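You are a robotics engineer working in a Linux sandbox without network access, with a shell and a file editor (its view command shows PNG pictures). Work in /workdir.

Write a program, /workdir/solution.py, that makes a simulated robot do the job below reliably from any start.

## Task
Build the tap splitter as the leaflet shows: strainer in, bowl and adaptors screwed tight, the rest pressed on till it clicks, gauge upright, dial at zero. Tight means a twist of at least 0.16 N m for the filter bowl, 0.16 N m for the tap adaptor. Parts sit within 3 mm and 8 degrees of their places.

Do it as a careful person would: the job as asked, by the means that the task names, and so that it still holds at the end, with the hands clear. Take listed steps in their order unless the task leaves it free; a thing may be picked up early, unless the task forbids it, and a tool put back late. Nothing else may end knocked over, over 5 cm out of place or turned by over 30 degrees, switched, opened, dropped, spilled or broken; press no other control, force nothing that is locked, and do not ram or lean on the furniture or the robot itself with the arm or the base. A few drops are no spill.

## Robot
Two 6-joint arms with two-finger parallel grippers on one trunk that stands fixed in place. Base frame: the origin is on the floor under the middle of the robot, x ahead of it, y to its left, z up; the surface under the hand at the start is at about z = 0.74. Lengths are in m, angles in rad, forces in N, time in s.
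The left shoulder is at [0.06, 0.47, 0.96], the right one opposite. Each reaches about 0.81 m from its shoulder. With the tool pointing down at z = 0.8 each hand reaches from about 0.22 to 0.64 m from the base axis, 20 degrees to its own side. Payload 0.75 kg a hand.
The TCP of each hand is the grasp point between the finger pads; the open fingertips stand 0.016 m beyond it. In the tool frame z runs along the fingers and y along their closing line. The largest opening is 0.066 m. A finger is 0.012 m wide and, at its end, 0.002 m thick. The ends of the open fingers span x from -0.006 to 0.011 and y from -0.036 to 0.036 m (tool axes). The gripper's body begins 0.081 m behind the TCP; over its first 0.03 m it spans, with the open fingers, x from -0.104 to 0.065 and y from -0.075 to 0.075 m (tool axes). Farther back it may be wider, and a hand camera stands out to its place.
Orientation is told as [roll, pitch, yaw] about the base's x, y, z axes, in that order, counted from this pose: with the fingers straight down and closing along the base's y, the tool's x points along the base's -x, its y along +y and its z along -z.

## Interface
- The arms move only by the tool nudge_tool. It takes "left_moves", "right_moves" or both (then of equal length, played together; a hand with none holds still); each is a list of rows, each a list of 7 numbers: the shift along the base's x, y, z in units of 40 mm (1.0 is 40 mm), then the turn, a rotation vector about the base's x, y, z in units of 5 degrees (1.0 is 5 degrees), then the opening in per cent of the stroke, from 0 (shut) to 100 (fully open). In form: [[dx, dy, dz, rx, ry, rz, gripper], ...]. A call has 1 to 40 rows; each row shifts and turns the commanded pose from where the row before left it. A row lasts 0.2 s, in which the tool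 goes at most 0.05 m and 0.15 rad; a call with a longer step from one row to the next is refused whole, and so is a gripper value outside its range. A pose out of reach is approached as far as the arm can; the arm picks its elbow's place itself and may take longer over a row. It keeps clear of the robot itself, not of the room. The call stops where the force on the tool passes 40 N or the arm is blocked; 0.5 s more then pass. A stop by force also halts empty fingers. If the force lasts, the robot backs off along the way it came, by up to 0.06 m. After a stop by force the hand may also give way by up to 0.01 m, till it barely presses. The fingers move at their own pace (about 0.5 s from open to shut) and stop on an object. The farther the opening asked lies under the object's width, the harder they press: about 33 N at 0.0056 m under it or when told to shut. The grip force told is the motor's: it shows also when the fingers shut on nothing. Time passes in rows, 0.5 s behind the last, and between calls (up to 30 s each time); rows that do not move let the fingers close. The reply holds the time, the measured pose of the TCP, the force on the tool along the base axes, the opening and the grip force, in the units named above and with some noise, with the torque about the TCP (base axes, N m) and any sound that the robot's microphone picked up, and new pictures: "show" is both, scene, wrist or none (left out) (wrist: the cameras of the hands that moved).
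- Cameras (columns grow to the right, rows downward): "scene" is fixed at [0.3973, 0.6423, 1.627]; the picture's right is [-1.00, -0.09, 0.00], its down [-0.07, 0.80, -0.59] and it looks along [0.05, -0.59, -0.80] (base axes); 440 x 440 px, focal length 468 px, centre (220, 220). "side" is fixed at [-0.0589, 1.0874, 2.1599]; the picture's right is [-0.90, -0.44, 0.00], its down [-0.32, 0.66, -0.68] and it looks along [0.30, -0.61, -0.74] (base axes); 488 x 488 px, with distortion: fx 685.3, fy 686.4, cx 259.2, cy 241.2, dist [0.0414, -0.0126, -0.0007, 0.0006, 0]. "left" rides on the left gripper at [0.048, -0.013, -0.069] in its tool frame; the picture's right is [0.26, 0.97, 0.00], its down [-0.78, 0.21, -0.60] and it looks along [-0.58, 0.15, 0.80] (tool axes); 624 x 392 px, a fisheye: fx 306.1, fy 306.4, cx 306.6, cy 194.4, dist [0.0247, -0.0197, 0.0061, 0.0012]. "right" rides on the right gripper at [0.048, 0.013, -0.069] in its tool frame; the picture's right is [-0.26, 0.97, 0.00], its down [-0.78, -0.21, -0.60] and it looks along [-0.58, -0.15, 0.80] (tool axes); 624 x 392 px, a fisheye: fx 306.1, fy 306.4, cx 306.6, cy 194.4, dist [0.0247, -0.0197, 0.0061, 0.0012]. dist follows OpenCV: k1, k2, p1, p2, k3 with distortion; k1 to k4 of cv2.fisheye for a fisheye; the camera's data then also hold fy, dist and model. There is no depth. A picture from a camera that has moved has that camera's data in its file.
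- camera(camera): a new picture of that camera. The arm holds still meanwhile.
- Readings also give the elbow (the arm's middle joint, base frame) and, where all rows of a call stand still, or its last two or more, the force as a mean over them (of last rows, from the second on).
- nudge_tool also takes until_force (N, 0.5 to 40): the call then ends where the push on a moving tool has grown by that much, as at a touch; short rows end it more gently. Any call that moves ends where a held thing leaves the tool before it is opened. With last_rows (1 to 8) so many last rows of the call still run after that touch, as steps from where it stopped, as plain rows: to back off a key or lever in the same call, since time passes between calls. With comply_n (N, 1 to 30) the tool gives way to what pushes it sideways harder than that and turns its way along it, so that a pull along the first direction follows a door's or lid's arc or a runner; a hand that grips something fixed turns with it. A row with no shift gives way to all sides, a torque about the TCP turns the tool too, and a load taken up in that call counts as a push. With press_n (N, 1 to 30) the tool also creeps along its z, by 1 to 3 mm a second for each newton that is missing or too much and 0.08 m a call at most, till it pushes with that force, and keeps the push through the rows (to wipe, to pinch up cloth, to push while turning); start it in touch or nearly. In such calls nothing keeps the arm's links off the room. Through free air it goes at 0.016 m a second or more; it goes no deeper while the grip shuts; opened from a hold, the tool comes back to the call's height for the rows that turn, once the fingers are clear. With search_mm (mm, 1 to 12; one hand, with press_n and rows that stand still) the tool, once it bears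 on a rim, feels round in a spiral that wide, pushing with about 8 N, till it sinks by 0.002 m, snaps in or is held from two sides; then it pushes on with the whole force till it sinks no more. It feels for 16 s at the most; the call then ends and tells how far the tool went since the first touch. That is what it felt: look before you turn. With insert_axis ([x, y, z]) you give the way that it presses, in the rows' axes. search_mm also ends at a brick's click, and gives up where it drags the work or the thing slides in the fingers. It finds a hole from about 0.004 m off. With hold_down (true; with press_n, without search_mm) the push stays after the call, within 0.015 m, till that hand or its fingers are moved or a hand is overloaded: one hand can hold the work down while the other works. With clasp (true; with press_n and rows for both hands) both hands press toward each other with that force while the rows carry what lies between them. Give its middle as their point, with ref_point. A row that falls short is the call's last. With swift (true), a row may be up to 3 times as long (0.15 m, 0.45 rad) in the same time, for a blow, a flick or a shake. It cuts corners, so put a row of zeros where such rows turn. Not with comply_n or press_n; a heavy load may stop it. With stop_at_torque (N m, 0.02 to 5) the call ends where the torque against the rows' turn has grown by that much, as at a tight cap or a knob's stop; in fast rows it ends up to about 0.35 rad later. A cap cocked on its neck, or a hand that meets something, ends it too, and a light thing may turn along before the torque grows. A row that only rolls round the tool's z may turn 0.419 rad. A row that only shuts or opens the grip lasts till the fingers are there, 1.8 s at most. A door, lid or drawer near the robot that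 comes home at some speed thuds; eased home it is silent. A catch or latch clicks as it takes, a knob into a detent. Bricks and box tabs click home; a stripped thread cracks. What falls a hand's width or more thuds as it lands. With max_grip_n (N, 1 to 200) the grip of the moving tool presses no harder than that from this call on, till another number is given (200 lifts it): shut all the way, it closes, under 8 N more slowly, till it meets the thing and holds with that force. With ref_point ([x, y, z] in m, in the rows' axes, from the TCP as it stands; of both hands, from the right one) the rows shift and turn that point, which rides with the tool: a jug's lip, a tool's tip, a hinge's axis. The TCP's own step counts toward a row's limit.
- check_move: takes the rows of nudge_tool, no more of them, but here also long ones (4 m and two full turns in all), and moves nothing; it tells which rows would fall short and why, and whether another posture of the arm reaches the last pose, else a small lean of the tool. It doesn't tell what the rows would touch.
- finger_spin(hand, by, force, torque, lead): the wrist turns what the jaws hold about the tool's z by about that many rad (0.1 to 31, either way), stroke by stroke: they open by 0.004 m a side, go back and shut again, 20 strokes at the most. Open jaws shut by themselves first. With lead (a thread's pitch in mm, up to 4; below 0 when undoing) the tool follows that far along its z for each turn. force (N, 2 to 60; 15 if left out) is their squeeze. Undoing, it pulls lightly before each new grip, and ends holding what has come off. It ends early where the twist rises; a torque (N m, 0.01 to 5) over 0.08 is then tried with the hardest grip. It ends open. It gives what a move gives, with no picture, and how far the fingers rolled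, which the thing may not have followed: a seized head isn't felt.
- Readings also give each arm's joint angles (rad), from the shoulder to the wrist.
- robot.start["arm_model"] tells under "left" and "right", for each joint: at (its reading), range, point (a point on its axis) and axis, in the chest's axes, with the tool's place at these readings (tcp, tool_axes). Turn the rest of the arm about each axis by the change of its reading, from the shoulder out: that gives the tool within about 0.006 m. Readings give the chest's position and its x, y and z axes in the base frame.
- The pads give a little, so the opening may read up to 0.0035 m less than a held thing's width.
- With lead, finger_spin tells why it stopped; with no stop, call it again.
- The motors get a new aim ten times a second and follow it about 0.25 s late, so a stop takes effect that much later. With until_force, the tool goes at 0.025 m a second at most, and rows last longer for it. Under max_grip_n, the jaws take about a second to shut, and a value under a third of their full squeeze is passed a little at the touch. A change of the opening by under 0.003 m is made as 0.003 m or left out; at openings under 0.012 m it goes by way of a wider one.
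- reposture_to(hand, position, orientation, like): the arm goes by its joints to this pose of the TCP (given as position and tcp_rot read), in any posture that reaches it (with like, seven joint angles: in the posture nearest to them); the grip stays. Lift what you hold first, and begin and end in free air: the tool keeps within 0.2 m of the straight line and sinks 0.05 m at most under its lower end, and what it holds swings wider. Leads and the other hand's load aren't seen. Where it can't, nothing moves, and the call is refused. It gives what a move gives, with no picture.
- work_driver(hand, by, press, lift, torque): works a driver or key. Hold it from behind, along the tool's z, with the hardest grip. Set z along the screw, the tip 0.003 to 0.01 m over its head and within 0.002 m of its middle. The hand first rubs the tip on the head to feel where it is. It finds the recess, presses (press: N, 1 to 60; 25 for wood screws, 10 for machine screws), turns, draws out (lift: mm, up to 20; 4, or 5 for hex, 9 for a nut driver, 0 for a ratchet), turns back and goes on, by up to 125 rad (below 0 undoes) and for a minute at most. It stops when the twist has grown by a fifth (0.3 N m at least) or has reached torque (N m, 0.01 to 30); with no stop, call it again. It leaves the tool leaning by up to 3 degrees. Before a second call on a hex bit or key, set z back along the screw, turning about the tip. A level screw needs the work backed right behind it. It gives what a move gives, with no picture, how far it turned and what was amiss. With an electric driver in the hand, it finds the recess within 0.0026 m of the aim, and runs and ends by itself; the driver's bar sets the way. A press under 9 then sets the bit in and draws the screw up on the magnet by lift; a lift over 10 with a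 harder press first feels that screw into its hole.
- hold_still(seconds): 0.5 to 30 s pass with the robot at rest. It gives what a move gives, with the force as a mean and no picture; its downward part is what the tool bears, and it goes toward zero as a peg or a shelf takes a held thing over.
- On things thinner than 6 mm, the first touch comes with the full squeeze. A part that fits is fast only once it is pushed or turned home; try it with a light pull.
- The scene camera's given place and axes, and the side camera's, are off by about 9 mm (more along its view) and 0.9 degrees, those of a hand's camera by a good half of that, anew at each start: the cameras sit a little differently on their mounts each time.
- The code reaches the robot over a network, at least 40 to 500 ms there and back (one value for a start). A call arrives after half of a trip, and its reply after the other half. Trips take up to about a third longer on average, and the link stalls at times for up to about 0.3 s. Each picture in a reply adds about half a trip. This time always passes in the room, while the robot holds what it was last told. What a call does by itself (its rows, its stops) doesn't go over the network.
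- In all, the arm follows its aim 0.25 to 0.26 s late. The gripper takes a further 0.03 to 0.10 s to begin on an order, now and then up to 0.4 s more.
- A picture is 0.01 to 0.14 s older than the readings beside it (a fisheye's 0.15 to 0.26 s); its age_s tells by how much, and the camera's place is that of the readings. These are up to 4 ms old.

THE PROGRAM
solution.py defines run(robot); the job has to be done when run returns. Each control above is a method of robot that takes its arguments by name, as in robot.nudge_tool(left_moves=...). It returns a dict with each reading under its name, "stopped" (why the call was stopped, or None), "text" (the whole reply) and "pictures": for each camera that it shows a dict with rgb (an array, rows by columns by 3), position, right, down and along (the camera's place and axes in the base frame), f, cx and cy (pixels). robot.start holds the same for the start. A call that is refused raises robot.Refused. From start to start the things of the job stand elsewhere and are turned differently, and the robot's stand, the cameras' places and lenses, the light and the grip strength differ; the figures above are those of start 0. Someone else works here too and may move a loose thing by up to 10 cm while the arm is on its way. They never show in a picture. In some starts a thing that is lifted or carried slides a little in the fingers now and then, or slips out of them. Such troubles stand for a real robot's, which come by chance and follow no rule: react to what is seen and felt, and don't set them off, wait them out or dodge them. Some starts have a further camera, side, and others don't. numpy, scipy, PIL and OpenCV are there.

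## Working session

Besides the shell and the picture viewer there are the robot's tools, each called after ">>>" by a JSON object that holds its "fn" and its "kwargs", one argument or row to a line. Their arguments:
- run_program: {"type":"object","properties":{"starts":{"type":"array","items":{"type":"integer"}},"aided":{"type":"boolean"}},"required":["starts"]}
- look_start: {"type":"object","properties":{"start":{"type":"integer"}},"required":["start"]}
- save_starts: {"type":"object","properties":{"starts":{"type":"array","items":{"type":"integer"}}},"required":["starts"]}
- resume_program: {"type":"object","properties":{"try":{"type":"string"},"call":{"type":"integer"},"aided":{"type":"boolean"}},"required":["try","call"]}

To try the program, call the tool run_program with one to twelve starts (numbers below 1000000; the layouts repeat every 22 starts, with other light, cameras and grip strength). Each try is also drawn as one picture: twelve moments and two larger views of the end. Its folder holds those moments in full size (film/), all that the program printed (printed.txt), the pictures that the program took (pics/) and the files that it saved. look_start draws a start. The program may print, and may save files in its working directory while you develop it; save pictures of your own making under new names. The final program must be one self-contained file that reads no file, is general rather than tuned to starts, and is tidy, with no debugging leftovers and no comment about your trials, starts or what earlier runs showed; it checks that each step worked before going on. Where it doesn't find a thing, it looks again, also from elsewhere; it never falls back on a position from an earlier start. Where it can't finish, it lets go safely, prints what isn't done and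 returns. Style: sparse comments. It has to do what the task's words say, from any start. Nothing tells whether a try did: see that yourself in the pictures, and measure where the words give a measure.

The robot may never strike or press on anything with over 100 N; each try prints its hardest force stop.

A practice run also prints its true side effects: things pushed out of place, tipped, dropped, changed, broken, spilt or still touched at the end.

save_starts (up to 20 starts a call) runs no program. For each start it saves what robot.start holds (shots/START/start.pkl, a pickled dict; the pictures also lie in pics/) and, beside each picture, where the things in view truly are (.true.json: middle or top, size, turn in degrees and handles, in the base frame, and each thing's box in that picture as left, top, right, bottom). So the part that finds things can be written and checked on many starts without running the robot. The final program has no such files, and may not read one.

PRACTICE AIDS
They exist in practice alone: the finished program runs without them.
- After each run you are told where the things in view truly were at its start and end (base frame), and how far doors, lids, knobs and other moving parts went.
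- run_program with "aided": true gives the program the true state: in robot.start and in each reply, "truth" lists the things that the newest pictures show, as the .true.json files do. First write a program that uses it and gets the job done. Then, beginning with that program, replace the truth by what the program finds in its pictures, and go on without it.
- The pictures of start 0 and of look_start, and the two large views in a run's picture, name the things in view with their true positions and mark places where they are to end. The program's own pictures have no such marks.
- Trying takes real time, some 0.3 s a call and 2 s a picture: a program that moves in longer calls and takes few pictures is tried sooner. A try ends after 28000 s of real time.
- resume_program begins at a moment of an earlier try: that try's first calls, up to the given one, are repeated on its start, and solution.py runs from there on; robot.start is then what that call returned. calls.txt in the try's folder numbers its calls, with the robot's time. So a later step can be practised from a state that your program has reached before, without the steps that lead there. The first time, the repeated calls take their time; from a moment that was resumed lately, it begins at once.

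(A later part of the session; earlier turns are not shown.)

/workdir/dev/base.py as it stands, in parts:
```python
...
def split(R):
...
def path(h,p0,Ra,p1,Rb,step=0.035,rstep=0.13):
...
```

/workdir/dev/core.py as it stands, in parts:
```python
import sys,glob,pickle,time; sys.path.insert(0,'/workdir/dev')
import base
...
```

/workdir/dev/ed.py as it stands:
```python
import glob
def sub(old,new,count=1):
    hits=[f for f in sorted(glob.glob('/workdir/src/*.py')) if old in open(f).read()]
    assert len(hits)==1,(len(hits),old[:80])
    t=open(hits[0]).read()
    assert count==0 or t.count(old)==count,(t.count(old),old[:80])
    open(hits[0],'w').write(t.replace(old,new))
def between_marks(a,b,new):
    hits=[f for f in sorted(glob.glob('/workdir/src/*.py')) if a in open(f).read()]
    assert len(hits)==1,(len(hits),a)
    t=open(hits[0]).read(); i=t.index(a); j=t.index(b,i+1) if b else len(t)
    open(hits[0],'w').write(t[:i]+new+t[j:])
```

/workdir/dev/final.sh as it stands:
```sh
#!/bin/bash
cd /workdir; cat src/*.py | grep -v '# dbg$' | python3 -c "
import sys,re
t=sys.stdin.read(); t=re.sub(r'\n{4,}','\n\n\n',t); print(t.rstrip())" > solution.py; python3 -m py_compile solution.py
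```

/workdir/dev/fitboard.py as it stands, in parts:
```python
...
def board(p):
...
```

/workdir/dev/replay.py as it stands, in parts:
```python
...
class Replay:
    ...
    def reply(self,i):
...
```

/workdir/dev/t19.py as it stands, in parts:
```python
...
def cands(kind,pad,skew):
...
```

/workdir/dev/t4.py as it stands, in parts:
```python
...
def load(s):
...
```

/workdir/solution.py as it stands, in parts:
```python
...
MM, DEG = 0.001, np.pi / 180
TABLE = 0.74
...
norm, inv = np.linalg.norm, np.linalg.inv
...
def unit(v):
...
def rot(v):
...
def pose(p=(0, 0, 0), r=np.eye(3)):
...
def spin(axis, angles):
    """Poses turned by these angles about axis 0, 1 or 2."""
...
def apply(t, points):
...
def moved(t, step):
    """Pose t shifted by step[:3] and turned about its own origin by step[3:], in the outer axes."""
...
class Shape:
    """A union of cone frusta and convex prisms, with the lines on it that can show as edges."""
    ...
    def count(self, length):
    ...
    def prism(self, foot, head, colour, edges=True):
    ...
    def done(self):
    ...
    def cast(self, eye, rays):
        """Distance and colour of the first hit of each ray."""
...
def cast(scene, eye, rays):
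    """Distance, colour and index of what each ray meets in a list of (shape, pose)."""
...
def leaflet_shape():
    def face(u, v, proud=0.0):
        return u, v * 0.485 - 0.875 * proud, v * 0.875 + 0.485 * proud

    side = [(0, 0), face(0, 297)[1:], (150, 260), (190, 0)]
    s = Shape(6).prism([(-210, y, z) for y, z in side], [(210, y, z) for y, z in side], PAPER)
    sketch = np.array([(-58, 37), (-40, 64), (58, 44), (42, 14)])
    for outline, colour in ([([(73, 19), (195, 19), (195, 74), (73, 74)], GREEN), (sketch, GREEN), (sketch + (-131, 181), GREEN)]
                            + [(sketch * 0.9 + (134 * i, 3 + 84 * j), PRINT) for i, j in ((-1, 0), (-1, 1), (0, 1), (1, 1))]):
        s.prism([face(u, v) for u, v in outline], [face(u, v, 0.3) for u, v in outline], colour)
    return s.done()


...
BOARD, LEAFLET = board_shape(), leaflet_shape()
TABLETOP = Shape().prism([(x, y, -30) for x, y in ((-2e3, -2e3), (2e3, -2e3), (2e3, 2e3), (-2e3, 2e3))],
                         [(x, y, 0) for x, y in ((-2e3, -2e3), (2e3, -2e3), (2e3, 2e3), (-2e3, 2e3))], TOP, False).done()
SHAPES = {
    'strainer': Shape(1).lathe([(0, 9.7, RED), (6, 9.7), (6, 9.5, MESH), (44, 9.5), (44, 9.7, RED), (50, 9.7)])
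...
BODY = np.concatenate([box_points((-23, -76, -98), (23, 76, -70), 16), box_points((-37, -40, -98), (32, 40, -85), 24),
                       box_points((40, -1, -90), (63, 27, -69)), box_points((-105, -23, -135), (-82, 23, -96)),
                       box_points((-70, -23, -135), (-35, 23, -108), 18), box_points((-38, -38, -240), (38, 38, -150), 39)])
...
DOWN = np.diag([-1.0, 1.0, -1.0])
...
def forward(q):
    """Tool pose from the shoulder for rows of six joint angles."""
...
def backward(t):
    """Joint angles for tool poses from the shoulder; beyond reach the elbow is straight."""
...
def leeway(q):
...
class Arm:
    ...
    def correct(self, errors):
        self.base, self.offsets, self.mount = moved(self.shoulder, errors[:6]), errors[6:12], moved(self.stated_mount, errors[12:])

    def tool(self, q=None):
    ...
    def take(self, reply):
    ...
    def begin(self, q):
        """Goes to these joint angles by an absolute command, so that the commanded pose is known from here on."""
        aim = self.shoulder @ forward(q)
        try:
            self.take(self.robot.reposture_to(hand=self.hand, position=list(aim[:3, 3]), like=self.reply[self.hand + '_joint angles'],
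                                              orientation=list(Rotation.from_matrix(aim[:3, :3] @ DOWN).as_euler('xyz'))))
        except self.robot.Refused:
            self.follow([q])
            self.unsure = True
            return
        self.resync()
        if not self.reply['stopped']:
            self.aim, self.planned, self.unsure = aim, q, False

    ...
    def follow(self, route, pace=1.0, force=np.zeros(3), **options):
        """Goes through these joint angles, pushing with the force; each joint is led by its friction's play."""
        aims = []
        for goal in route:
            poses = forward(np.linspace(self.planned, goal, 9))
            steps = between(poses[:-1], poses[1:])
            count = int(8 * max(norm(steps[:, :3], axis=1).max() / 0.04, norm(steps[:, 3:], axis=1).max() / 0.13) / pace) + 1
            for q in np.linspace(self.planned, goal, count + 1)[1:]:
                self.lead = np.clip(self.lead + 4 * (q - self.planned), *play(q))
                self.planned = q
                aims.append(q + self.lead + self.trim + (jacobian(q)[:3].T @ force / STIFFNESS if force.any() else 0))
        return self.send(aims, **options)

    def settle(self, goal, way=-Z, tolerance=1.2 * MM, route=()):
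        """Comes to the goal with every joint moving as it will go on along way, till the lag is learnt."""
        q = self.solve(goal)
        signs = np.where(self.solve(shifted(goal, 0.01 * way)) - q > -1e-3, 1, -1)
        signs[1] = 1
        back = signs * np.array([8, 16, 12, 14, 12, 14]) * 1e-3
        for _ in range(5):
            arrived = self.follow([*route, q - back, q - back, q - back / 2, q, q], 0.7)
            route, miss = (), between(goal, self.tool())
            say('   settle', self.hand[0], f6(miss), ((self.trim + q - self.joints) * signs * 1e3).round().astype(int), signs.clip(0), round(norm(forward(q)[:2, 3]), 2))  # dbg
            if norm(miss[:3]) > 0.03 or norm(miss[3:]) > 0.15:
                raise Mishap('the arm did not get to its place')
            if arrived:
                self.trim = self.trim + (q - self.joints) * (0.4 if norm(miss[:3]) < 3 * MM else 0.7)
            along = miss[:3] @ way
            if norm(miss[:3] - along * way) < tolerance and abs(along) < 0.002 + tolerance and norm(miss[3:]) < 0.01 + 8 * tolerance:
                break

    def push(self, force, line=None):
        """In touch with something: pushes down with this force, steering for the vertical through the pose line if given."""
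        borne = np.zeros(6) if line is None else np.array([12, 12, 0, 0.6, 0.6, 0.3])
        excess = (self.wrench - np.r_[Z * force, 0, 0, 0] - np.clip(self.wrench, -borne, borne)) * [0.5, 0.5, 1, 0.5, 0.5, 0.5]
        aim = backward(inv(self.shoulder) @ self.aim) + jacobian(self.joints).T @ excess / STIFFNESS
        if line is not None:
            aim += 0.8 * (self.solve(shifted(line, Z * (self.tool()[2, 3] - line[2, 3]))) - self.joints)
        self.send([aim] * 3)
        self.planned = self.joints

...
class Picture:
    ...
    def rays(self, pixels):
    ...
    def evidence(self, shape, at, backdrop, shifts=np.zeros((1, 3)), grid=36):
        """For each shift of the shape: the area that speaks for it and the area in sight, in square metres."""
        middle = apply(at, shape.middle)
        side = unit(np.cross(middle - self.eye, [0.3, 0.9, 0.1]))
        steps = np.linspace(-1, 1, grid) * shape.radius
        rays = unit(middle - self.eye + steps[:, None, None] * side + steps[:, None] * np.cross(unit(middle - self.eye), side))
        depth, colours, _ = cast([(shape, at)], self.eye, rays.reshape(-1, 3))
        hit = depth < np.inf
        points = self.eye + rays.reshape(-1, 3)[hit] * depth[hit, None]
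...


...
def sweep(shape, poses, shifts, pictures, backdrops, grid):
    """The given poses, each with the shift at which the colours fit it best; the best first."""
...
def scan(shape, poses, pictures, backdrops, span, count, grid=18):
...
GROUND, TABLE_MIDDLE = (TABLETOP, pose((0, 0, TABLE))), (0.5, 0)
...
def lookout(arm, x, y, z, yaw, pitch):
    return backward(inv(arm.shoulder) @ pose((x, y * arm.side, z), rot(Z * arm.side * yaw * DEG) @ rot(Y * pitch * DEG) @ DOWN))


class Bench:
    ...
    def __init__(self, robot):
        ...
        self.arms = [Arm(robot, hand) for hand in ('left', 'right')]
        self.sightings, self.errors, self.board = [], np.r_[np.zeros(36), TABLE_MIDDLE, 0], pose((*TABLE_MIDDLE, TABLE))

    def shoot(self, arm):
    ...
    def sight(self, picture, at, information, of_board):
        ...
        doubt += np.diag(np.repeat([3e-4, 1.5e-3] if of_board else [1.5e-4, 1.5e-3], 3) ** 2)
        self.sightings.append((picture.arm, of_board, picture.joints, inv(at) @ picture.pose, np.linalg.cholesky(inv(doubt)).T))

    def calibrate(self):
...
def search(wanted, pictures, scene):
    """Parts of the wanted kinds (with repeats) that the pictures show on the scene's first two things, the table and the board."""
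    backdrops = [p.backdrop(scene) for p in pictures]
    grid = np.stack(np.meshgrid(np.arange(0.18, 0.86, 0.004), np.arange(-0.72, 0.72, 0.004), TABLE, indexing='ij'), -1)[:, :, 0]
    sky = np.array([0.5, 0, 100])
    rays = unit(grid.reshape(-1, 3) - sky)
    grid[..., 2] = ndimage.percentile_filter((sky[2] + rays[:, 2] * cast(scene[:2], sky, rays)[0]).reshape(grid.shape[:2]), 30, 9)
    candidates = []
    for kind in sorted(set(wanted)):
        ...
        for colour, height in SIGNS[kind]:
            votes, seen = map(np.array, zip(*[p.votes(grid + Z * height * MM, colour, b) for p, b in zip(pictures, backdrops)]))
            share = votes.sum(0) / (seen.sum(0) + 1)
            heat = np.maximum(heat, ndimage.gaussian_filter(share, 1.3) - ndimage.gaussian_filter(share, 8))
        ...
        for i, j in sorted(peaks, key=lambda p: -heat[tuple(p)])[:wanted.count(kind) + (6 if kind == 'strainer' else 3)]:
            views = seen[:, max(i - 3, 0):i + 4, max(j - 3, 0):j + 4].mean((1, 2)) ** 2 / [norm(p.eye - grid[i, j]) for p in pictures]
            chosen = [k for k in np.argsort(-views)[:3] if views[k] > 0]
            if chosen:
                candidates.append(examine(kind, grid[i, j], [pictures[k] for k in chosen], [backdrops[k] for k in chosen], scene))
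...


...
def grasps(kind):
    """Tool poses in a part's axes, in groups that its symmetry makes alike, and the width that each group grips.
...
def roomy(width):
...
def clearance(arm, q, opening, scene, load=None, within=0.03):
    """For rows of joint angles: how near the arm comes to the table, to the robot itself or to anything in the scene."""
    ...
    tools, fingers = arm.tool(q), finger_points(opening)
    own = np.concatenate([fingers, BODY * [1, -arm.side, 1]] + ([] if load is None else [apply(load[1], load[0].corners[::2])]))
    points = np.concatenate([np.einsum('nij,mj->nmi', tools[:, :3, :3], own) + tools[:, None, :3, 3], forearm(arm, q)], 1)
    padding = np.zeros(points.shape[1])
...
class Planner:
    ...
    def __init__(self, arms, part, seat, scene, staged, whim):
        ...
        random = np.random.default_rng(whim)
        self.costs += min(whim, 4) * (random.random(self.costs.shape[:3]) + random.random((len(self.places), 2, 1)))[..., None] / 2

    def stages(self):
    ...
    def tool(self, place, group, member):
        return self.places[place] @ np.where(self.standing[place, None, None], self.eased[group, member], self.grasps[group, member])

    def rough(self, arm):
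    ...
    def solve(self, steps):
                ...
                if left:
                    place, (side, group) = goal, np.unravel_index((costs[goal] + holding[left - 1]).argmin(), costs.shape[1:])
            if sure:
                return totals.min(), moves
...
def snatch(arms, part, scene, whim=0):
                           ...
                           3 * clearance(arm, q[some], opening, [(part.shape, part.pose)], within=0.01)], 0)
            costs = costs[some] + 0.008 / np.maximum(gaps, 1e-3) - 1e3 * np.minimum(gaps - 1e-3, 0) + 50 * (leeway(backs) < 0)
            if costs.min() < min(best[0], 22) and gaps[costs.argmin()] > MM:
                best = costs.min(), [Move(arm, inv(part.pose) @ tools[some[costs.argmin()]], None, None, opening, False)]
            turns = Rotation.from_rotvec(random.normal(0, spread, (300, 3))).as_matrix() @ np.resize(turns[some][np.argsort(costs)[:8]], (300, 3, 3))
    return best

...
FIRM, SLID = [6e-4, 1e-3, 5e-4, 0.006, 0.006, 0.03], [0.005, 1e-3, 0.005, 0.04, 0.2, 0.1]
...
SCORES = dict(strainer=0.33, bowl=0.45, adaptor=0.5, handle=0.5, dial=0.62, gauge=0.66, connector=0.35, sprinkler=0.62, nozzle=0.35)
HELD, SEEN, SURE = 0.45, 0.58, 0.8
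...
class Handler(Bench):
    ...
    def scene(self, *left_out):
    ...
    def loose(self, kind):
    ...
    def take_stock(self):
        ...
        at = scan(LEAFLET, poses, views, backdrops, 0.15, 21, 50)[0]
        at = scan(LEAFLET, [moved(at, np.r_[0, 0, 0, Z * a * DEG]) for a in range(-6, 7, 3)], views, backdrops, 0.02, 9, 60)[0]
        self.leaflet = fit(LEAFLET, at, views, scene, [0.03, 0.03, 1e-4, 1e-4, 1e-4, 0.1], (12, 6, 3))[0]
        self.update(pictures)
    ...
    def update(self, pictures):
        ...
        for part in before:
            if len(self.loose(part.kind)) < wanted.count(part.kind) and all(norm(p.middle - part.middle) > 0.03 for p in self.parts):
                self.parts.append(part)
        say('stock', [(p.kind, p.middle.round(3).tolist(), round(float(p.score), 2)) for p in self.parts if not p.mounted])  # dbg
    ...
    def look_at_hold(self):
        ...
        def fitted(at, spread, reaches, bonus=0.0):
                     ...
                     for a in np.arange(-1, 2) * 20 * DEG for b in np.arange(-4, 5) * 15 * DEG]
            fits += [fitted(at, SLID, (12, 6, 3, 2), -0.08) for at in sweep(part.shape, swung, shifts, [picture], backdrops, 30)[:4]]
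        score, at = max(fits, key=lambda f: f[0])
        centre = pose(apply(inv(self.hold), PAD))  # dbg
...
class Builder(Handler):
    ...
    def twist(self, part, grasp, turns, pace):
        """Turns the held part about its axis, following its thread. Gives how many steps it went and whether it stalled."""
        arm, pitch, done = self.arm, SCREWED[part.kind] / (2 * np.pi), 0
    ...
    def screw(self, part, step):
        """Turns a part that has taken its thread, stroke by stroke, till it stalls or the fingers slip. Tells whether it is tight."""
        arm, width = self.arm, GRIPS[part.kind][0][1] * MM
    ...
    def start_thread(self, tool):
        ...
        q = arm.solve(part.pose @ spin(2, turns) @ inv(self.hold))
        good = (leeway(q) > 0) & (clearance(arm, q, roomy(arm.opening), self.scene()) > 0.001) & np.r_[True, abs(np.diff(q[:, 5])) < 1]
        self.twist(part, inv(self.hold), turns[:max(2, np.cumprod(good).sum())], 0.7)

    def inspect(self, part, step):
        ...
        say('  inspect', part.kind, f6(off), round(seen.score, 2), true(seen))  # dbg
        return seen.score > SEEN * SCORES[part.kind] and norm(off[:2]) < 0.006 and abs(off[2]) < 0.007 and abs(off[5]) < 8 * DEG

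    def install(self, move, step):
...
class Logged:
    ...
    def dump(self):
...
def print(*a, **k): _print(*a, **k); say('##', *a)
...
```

View /workdir/view/v.png

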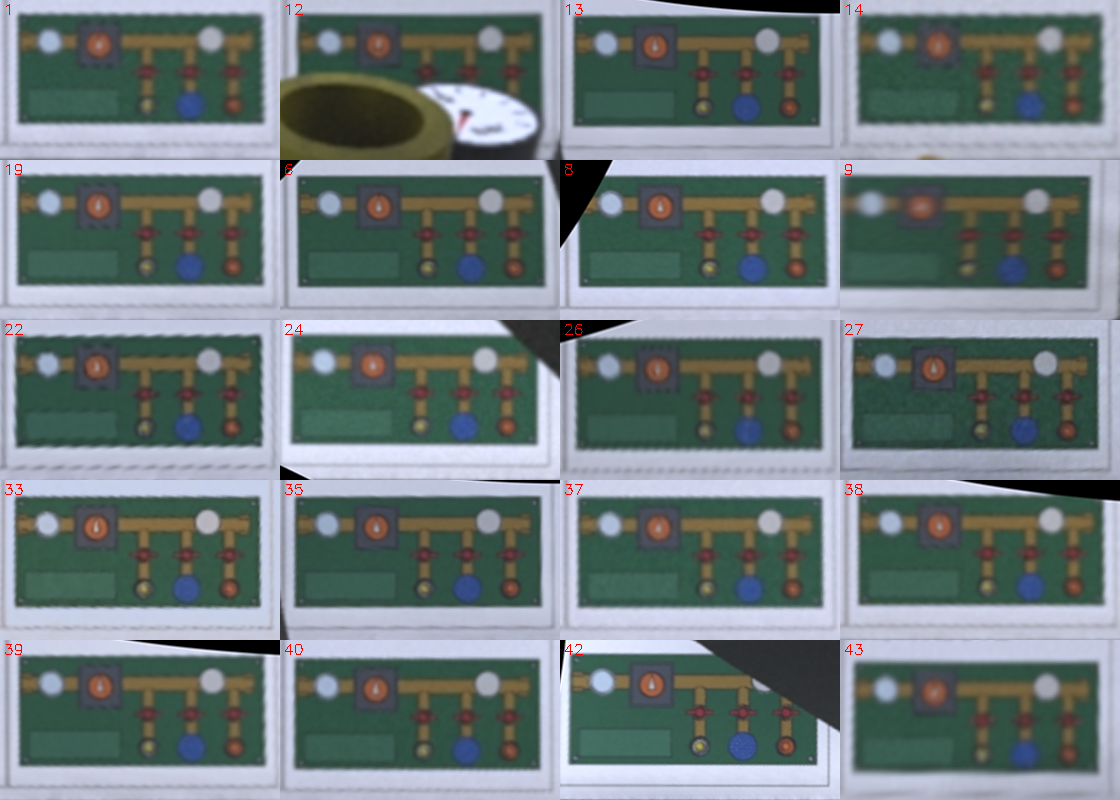

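```bash
cd /workdir; cp -r src /tmp/src_before; python3 - <<'E'
import sys; sys.path.insert(0,'/workdir/dev')
from ed import *
sub('''"""In touch with something: pushes down with this force, steering for the vertical through the pose line if given."""''',
    '''"""Pushes down on what it touches with this force, keeping to the vertical through the pose line if given."""''')
sub('''"""Parts of the wanted kinds (with repeats) that the pictures show on the scene's first two things, the table and the board."""''',
    '''"""Finds the wanted kinds (with repeats) on the scene's first two things, the table and the board."""''')
sub('''"""Turns a part that has taken its thread, stroke by stroke, till it stalls or the fingers slip. Tells whether it is tight."""''',
    '''"""Turns a part home, stroke by stroke, till it stalls or the fingers slip. Tells whether it is tight."""''')
sub('''"""Turns the held part about its axis, following its thread. Gives how many steps it went and whether it stalled."""''',
    '''"""Turns the held part along its thread. Gives how many steps it went and whether it stalled."""''')
sub("""        self.base, self.offsets, self.mount = moved(self.shoulder, errors[:6]), errors[6:12], moved(self.stated_mount, errors[12:])
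""","""        self.base, self.offsets = moved(self.shoulder, errors[:6]), errors[6:12]
        self.mount = moved(self.stated_mount, errors[12:])
""")
sub("""            self.take(self.robot.reposture_to(hand=self.hand, position=list(aim[:3, 3]), like=self.reply[self.hand + '_joint angles'],
                                              orientation=list(Rotation.from_matrix(aim[:3, :3] @ DOWN).as_euler('xyz'))))
""","""            self.take(self.robot.reposture_to(hand=self.hand, position=list(aim[:3, 3]), orientation=list(turn),
                                              like=self.reply[self.hand + '_joint angles']))
""")
sub("""        aim = self.shoulder @ forward(q)
        try:""","""        aim = self.shoulder @ forward(q)
        turn = Rotation.from_matrix(aim[:3, :3] @ DOWN).as_euler('xyz')
        try:""")
sub("""            count = int(8 * max(norm(steps[:, :3], axis=1).max() / 0.04, norm(steps[:, 3:], axis=1).max() / 0.13) / pace) + 1
            for q in np.linspace(self.planned, goal, count + 1)[1:]:
""","""            rows = 8 * max(norm(steps[:, :3], axis=1).max() / 0.04, norm(steps[:, 3:], axis=1).max() / 0.13)
            for q in np.linspace(self.planned, goal, int(rows / pace) + 2)[1:]:
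""")
sub("""            if norm(miss[:3] - along * way) < tolerance and abs(along) < 0.002 + tolerance and norm(miss[3:]) < 0.01 + 8 * tolerance:
""","""            if (norm(miss[:3] - along * way) < tolerance and abs(along) < 0.002 + tolerance
                    and norm(miss[3:]) < 0.01 + 8 * tolerance):
""")
sub("""        excess = (self.wrench - np.r_[Z * force, 0, 0, 0] - np.clip(self.wrench, -borne, borne)) * [0.5, 0.5, 1, 0.5, 0.5, 0.5]
""","""        excess = self.wrench - np.r_[Z * force, 0, 0, 0] - np.clip(self.wrench, -borne, borne)
        excess *= [0.5, 0.5, 1, 0.5, 0.5, 0.5]
""")
sub("""        rays = unit(middle - self.eye + steps[:, None, None] * side + steps[:, None] * np.cross(unit(middle - self.eye), side))
""","""        rays = unit(sight + steps[:, None, None] * side + steps[:, None] * np.cross(unit(sight), side))
""")
sub("""        middle = apply(at, shape.middle)
        side = unit(np.cross(middle - self.eye, [0.3, 0.9, 0.1]))
""","""        sight = apply(at, shape.middle) - self.eye
        side = unit(np.cross(sight, [0.3, 0.9, 0.1]))
""")
sub("""    return backward(inv(arm.shoulder) @ pose((x, y * arm.side, z), rot(Z * arm.side * yaw * DEG) @ rot(Y * pitch * DEG) @ DOWN))
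""","""    turn = rot(Z * arm.side * yaw * DEG) @ rot(Y * pitch * DEG) @ DOWN
    return backward(inv(arm.shoulder) @ pose((x, y * arm.side, z), turn))
""")
sub("""        self.sightings.append((picture.arm, of_board, picture.joints, inv(at) @ picture.pose, np.linalg.cholesky(inv(doubt)).T))
""","""        weight = np.linalg.cholesky(inv(doubt)).T
        self.sightings.append((picture.arm, of_board, picture.joints, inv(at) @ picture.pose, weight))
""")
sub("""        self.sightings, self.errors, self.board = [], np.r_[np.zeros(36), TABLE_MIDDLE, 0], pose((*TABLE_MIDDLE, TABLE))
""","""        self.sightings, self.errors = [], np.r_[np.zeros(36), TABLE_MIDDLE, 0]
        self.board = pose((*TABLE_MIDDLE, TABLE))
""")
sub("""    grid = np.stack(np.meshgrid(np.arange(0.18, 0.86, 0.004), np.arange(-0.72, 0.72, 0.004), TABLE, indexing='ij'), -1)[:, :, 0]
""","""    axes = np.arange(0.18, 0.86, 0.004), np.arange(-0.72, 0.72, 0.004), TABLE
    grid = np.stack(np.meshgrid(*axes, indexing='ij'), -1)[:, :, 0]
""")
sub("""    grid[..., 2] = ndimage.percentile_filter((sky[2] + rays[:, 2] * cast(scene[:2], sky, rays)[0]).reshape(grid.shape[:2]), 30, 9)
""","""    heights = sky[2] + rays[:, 2] * cast(scene[:2], sky, rays)[0]
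    grid[..., 2] = ndimage.percentile_filter(heights.reshape(grid.shape[:2]), 30, 9)
""")
sub("""            votes, seen = map(np.array, zip(*[p.votes(grid + Z * height * MM, colour, b) for p, b in zip(pictures, backdrops)]))
""","""            points = grid + Z * height * MM
            votes, seen = map(np.array, zip(*[p.votes(points, colour, b) for p, b in zip(pictures, backdrops)]))
""")
sub("""            views = seen[:, max(i - 3, 0):i + 4, max(j - 3, 0):j + 4].mean((1, 2)) ** 2 / [norm(p.eye - grid[i, j]) for p in pictures]
""","""            views = seen[:, max(i - 3, 0):i + 4, max(j - 3, 0):j + 4].mean((1, 2)) ** 2
            views /= [norm(p.eye - grid[i, j]) for p in pictures]
""")
sub("""    own = np.concatenate([fingers, BODY * [1, -arm.side, 1]] + ([] if load is None else [apply(load[1], load[0].corners[::2])]))
""","""    carried = [] if load is None else [apply(load[1], load[0].corners[::2])]
    own = np.concatenate([fingers, BODY * [1, -arm.side, 1]] + carried)
""")
sub("""        self.costs += min(whim, 4) * (random.random(self.costs.shape[:3]) + random.random((len(self.places), 2, 1)))[..., None] / 2
""","""        noise = random.random(self.costs.shape[:3]) + random.random((len(self.places), 2, 1))
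        self.costs += min(whim, 4) * noise[..., None] / 2
""")
sub("""        return self.places[place] @ np.where(self.standing[place, None, None], self.eased[group, member], self.grasps[group, member])
""","""        grasp = np.where(self.standing[place, None, None], self.eased[group, member], self.grasps[group, member])
        return self.places[place] @ grasp
""")
sub("""                    place, (side, group) = goal, np.unravel_index((costs[goal] + holding[left - 1]).argmin(), costs.shape[1:])
""","""                    place = goal
                    side, group = np.unravel_index((costs[goal] + holding[left - 1]).argmin(), costs.shape[1:])
""")
sub("""            costs = costs[some] + 0.008 / np.maximum(gaps, 1e-3) - 1e3 * np.minimum(gaps - 1e-3, 0) + 50 * (leeway(backs) < 0)
""","""            costs = (costs[some] + 0.008 / np.maximum(gaps, 1e-3) - 1e3 * np.minimum(gaps - 1e-3, 0)
                     + 50 * (leeway(backs) < 0))
""")
sub("""            turns = Rotation.from_rotvec(random.normal(0, spread, (300, 3))).as_matrix() @ np.resize(turns[some][np.argsort(costs)[:8]], (300, 3, 3))
""","""            leaders = np.resize(turns[some][np.argsort(costs)[:8]], (300, 3, 3))
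            turns = Rotation.from_rotvec(random.normal(0, spread, (300, 3))).as_matrix() @ leaders
""")
sub("""        at = scan(LEAFLET, [moved(at, np.r_[0, 0, 0, Z * a * DEG]) for a in range(-6, 7, 3)], views, backdrops, 0.02, 9, 60)[0]
""","""        at = scan(LEAFLET, [at @ spin(2, a * DEG) for a in range(-6, 7, 3)], views, backdrops, 0.02, 9, 60)[0]
""")
sub("""            if len(self.loose(part.kind)) < wanted.count(part.kind) and all(norm(p.middle - part.middle) > 0.03 for p in self.parts):
""","""            missed = len(self.loose(part.kind)) < wanted.count(part.kind)
            if missed and all(norm(p.middle - part.middle) > 0.03 for p in self.parts):
""")
sub("""            fits += [fitted(at, SLID, (12, 6, 3, 2), -0.08) for at in sweep(part.shape, swung, shifts, [picture], backdrops, 30)[:4]]
""","""            likely = sweep(part.shape, swung, shifts, [picture], backdrops, 30)[:4]
            fits += [fitted(at, SLID, (12, 6, 3, 2), -0.08) for at in likely]
""")
sub("""        good = (leeway(q) > 0) & (clearance(arm, q, roomy(arm.opening), self.scene()) > 0.001) & np.r_[True, abs(np.diff(q[:, 5])) < 1]
""","""        good = (leeway(q) > 0) & np.r_[True, abs(np.diff(q[:, 5])) < 1]
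        good &= clearance(arm, q, roomy(arm.opening), self.scene()) > 0.001
""")
sub("""        return seen.score > SEEN * SCORES[part.kind] and norm(off[:2]) < 0.006 and abs(off[2]) < 0.007 and abs(off[5]) < 8 * DEG
""","""        in_place = norm(off[:2]) < 0.006 and abs(off[2]) < 0.007 and abs(off[5]) < 8 * DEG
        return in_place and seen.score > SEEN * SCORES[part.kind]
""")
sub("""    for outline, colour in ([([(73, 19), (195, 19), (195, 74), (73, 74)], GREEN), (sketch, GREEN), (sketch + (-131, 181), GREEN)]
                            + [(sketch * 0.9 + (134 * i, 3 + 84 * j), PRINT) for i, j in ((-1, 0), (-1, 1), (0, 1), (1, 1))]):
""","""    patches = [([(73, 19), (195, 19), (195, 74), (73, 74)], GREEN), (sketch, GREEN), (sketch + (-131, 181), GREEN)]
    patches += [(sketch * 0.9 + (134 * i, 3 + 84 * j), PRINT) for i, j in ((-1, 0), (-1, 1), (0, 1), (1, 1))]
    for outline, colour in patches:
""")
sub("""TABLETOP = Shape().prism([(x, y, -30) for x, y in ((-2e3, -2e3), (2e3, -2e3), (2e3, 2e3), (-2e3, 2e3))],
                         [(x, y, 0) for x, y in ((-2e3, -2e3), (2e3, -2e3), (2e3, 2e3), (-2e3, 2e3))], TOP, False).done()
""","""TABLETOP = Shape().prism(*([(2e3 * x, 2e3 * y, z) for x, y in ((-1, -1), (1, -1), (1, 1), (-1, 1))] for z in (-30, 0)),
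                         TOP, False).done()
""")
E
dev/final.sh; awk 'length>120 {print FNR": "$0}' solution.py | wc -l; python3 -c "import black" 2>&1 | tail -1; python3 -c "import autopep8" 2>&1 | tail -1
```

```text
35
ModuleNotFoundError: No module named 'black'
ModuleNotFoundError: No module named 'autopep8'
```

```bash
cd /workdir; cat > dev/wrap.py <<'E'
import ast,glob,io,tokenize
def wrap_once(t):
    lines=t.split('\n'); toks=list(tokenize.generate_tokens(io.StringIO(t).readline)); stack=[]; cands={}
    for a,b in zip(toks,toks[1:]):
        if a.type==tokenize.OP and a.string in '([{': stack.append(a.end[1])
        elif a.type==tokenize.OP and a.string in ')]}': stack.pop()
        if stack and a.end[0]==b.start[0] and b.start[1]>a.end[1]:
            pr=0 if b.string=='for' else 1 if a.string==',' else 2 if b.string in('if','else','and','or','+','-','&') else 3 if b.string in '*@/' else None
            if pr is not None: cands.setdefault(a.end[0],[]).append((len(stack),pr,a.end[1],b.start[1],stack[-1]))
    for n,l in enumerate(lines,1):
        if len(l)>120 and not l.endswith('# dbg'):
            ok=[c for c in cands.get(n,[]) if c[2]<=120 and c[4]+len(l)-c[3]<=120 and c[3]-c[4]>8]
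            if ok:
                d,pr,e,s,ind=min(ok,key=lambda c:(c[0],c[1],-c[2] if len(l)-c[3]>12 else 0))
                lines[n-1:n]=[l[:e],' '*ind+l[s:]]; print('\n'.join(lines[n-1:n+1])); return '\n'.join(lines)
for f in sorted(glob.glob('/workdir/src/*.py')):
    t0=t=open(f).read()
    while (u:=wrap_once(t)): t=u
    assert ast.dump(ast.parse(t))==ast.dump(ast.parse(t0)); open(f,'w').write(t)
E
python3 dev/wrap.py; dev/final.sh; echo ----; awk 'length>120 {print FNR": "$0}' solution.py
```

```text
                self.cones.append([*(at + a[0] * axis) * MM, *axis, (b[0] - a[0]) * MM, a[1] * MM, b[1] * MM,
                                   colour, edges])
        radial = cos[:, None] * unit(out) + (self.limbs[:, 2]
                                             * np.sqrt(1 - cos ** 2))[:, None] * np.cross(axis, unit(out))
        out = norm(e - along[:, None] * c[:, 3:6],
                   axis=1) - c[:, 7] - (c[:, 8] - c[:, 7]) * np.clip(along / c[:, 6], 0, 1)
    s = Shape(1).lathe([(0, 10.8, BRASS), (14.6, 10.8), (14.6, 22.1, BLACK), (29.5, 22.1)]).disc(19.9, WHITE,
                                                                                                 (0, 0, 29.5))
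        s.slab([out * r + side * w for r, w in ((14.4, -0.5), (18.5, -0.5), (18.5, 0.5), (14.4, 0.5))],
               29.5, 29.6, MESH)
    return s.slab([out + side * 1.3, out * 15.5, out - side * 1.3], 29.5, 29.7, RED).disc(1.9, BLACK,
                                                                                          (0, 0, 29.7)).done()
    return [[(x, side * (opening / 2 / MM + y), z)
             for x, y in ((near, inner), (far, inner), (far, outer), (near, outer))]
    'sprinkler': socket([(0, 14.9, BLUE), (22.3, 14.9), (25.8, 13), (25.8, 9.9), (33.3, 9.9), (42.3, 23.1),
                         (48.4, 23.1)], 7.9),
                       box_points((-70, -23, -135), (-35, 23, -108), 18),
                       box_points((-38, -38, -240), (38, 38, -150), 39)])
        sides = np.where(strong[:, None], (a / (a + b))[:, :-8] * (b / (a + b))[:, 8:],
                         0.4 * (a[:, :-8] * a[:, 8:]) ** 0.25)
                    camera = np.where(of_board[:, None, None], inv(self.board) @ arm.tool(joints),
                                      np.eye(4)) @ arm.mount
        at, information, met = fit(picture.fingers, picture.tool, [picture], [], [0.008] * 3 + [0.015] * 3,
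                                   (40, 25, 12, 6, 3, 2))
        poses += [pose(spot - Z * TABLE) @ spin(2, a) @ rest
                  for a in np.arange(0, period + 1e-3 * (not period), 22.5 * DEG)]
        for i, j in sorted(peaks, key=lambda p: -heat[tuple(p)])[:wanted.count(kind)
                                                                 + (6 if kind == 'strainer' else 3)]:
                candidates.append(examine(kind, grid[i, j], [pictures[k] for k in chosen],
                                          [backdrops[k] for k in chosen], scene))
GRIPS = dict(strainer=[(44, 19.4), (33, 19)], bowl=[(44, 42), (30, 42)], adaptor=[(9, 32.8)],
             handle=[(12, 17.8), (12, 43.6)],
             dial=[(12, 41.8)], gauge=[(22.5, 44.2)], connector=[(37, 27.6), (15, 29.8)],
             sprinkler=[(45, 46.2), (16, 29.8)],
         + [(x, s * y) for s in (1, -1)
            for x, y in ((0.34, 0.37), (0.43, 0.33), (0.44, 0.45), (0.53, 0.4), (0.52, 0.53))])
    points = np.concatenate([np.einsum('nij,mj->nmi', tools[:, :3, :3], own) + tools[:, None, :3, 3], forearm(arm, q)],
                            1)
        gaps = np.minimum(gaps, shape.distance(apply(inv(at), points.reshape(-1, 3)),
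                                               within + 0.04).reshape(gaps.shape))
        down, eased = (-np.einsum('pj,gmj->pgm', self.places[:, 2, :3], g[..., :3, 2])
                       for g in (self.grasps, self.eased))
                                 + np.where(chosen[0] == 0, 3 * lean + 8 * lean ** 3 + 2 * strain(q), lean ** 2),
                                 np.inf)
        arm, costs = self.arms[side], np.where(self.checked[place, side], np.inf,
                                               self.costs[place, side] + groups[:, None])
                moves.append(Move(self.arms[side], self.grasps[group, first], self.tool(goal, group, last),
                                  self.places[goal],
        return [((0, 0, 13), Y, 17.8), ((0, 0, 15), X, 43.6)] + [((x, 0, z), Y, 5.5) for x in (-16, 16)
                                                                 for z in (14, 18)]
    more = dict(bowl=[(8, 43.4)], adaptor=[(34, 15.4)], dial=[(14, 41.8)], gauge=[(25, 44.2)],
                connector=[(7, 29.8), (64, 17)],
            skew = np.arcsin(np.minimum(abs(closing[:, 2]) if line is None else norm(np.cross(closing, line), axis=1),
                                        1))
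            costs = (4 * (skew / 0.5) ** 2 + 3 * turns[:, 2, 1] ** 2 + (1 + turns[:, 2, 2]) ** 2
                     + np.minimum(strain(q), 6) / 2
                best = costs.min(), [Move(arm, inv(part.pose) @ tools[some[costs.argmin()]], None, None,
                                          opening, False)]
SCORES = dict(strainer=0.33, bowl=0.45, adaptor=0.5, handle=0.5, dial=0.62, gauge=0.66, connector=0.35,
              sprinkler=0.62, nozzle=0.35)
----
65:     t[..., i, i], t[..., j, j], t[..., j, i], t[..., i, j] = np.cos(angles), np.cos(angles), np.sin(angles), -np.sin(angles)
450:         self.aim, self.planned, self.lead, self.trim, self.unsure = self.read, self.joints, np.zeros(6), np.zeros(6), True
794:         """Takes pictures of both sides of the table, from higher up if need be, and calibrates the arms on the board."""
975:     """For rows of joint angles: how near the arm comes to the table, to the robot itself or to anything in the scene."""
1183:     """A move that puts the held part on a free spot: upright if the grasp allows, else in another rest or as it hangs."""
```

```bash
cd /workdir; ls; wc -l solution.py src/*.py; cat dev/final.sh; awk 'length>120{print FILENAME": "FNR": "length}' solution.py
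```

```text
__pycache__
dev
pics
runs
shots
solution.py
src
start0
view
  1648 solution.py
    84 src/a_head.py
   157 src/b_shape.py
   124 src/c_models.py
   171 src/d_arm.py
   163 src/e_vision.py
   115 src/f_bench.py
   109 src/g_parts.py
   283 src/h_plan.py
   464 src/i_work.py
  3318 total
#!/bin/bash
cd /workdir; cat src/*.py | grep -v '# dbg$' | python3 -c "
import sys,re
t=sys.stdin.read(); t=re.sub(r'\n{4,}','\n\n\n',t); print(t.rstrip())" > solution.py; python3 -m py_compile solution.py
solution.py: 65: 124
solution.py: 450: 122
solution.py: 794: 121
solution.py: 975: 121
solution.py: 1183: 122
```

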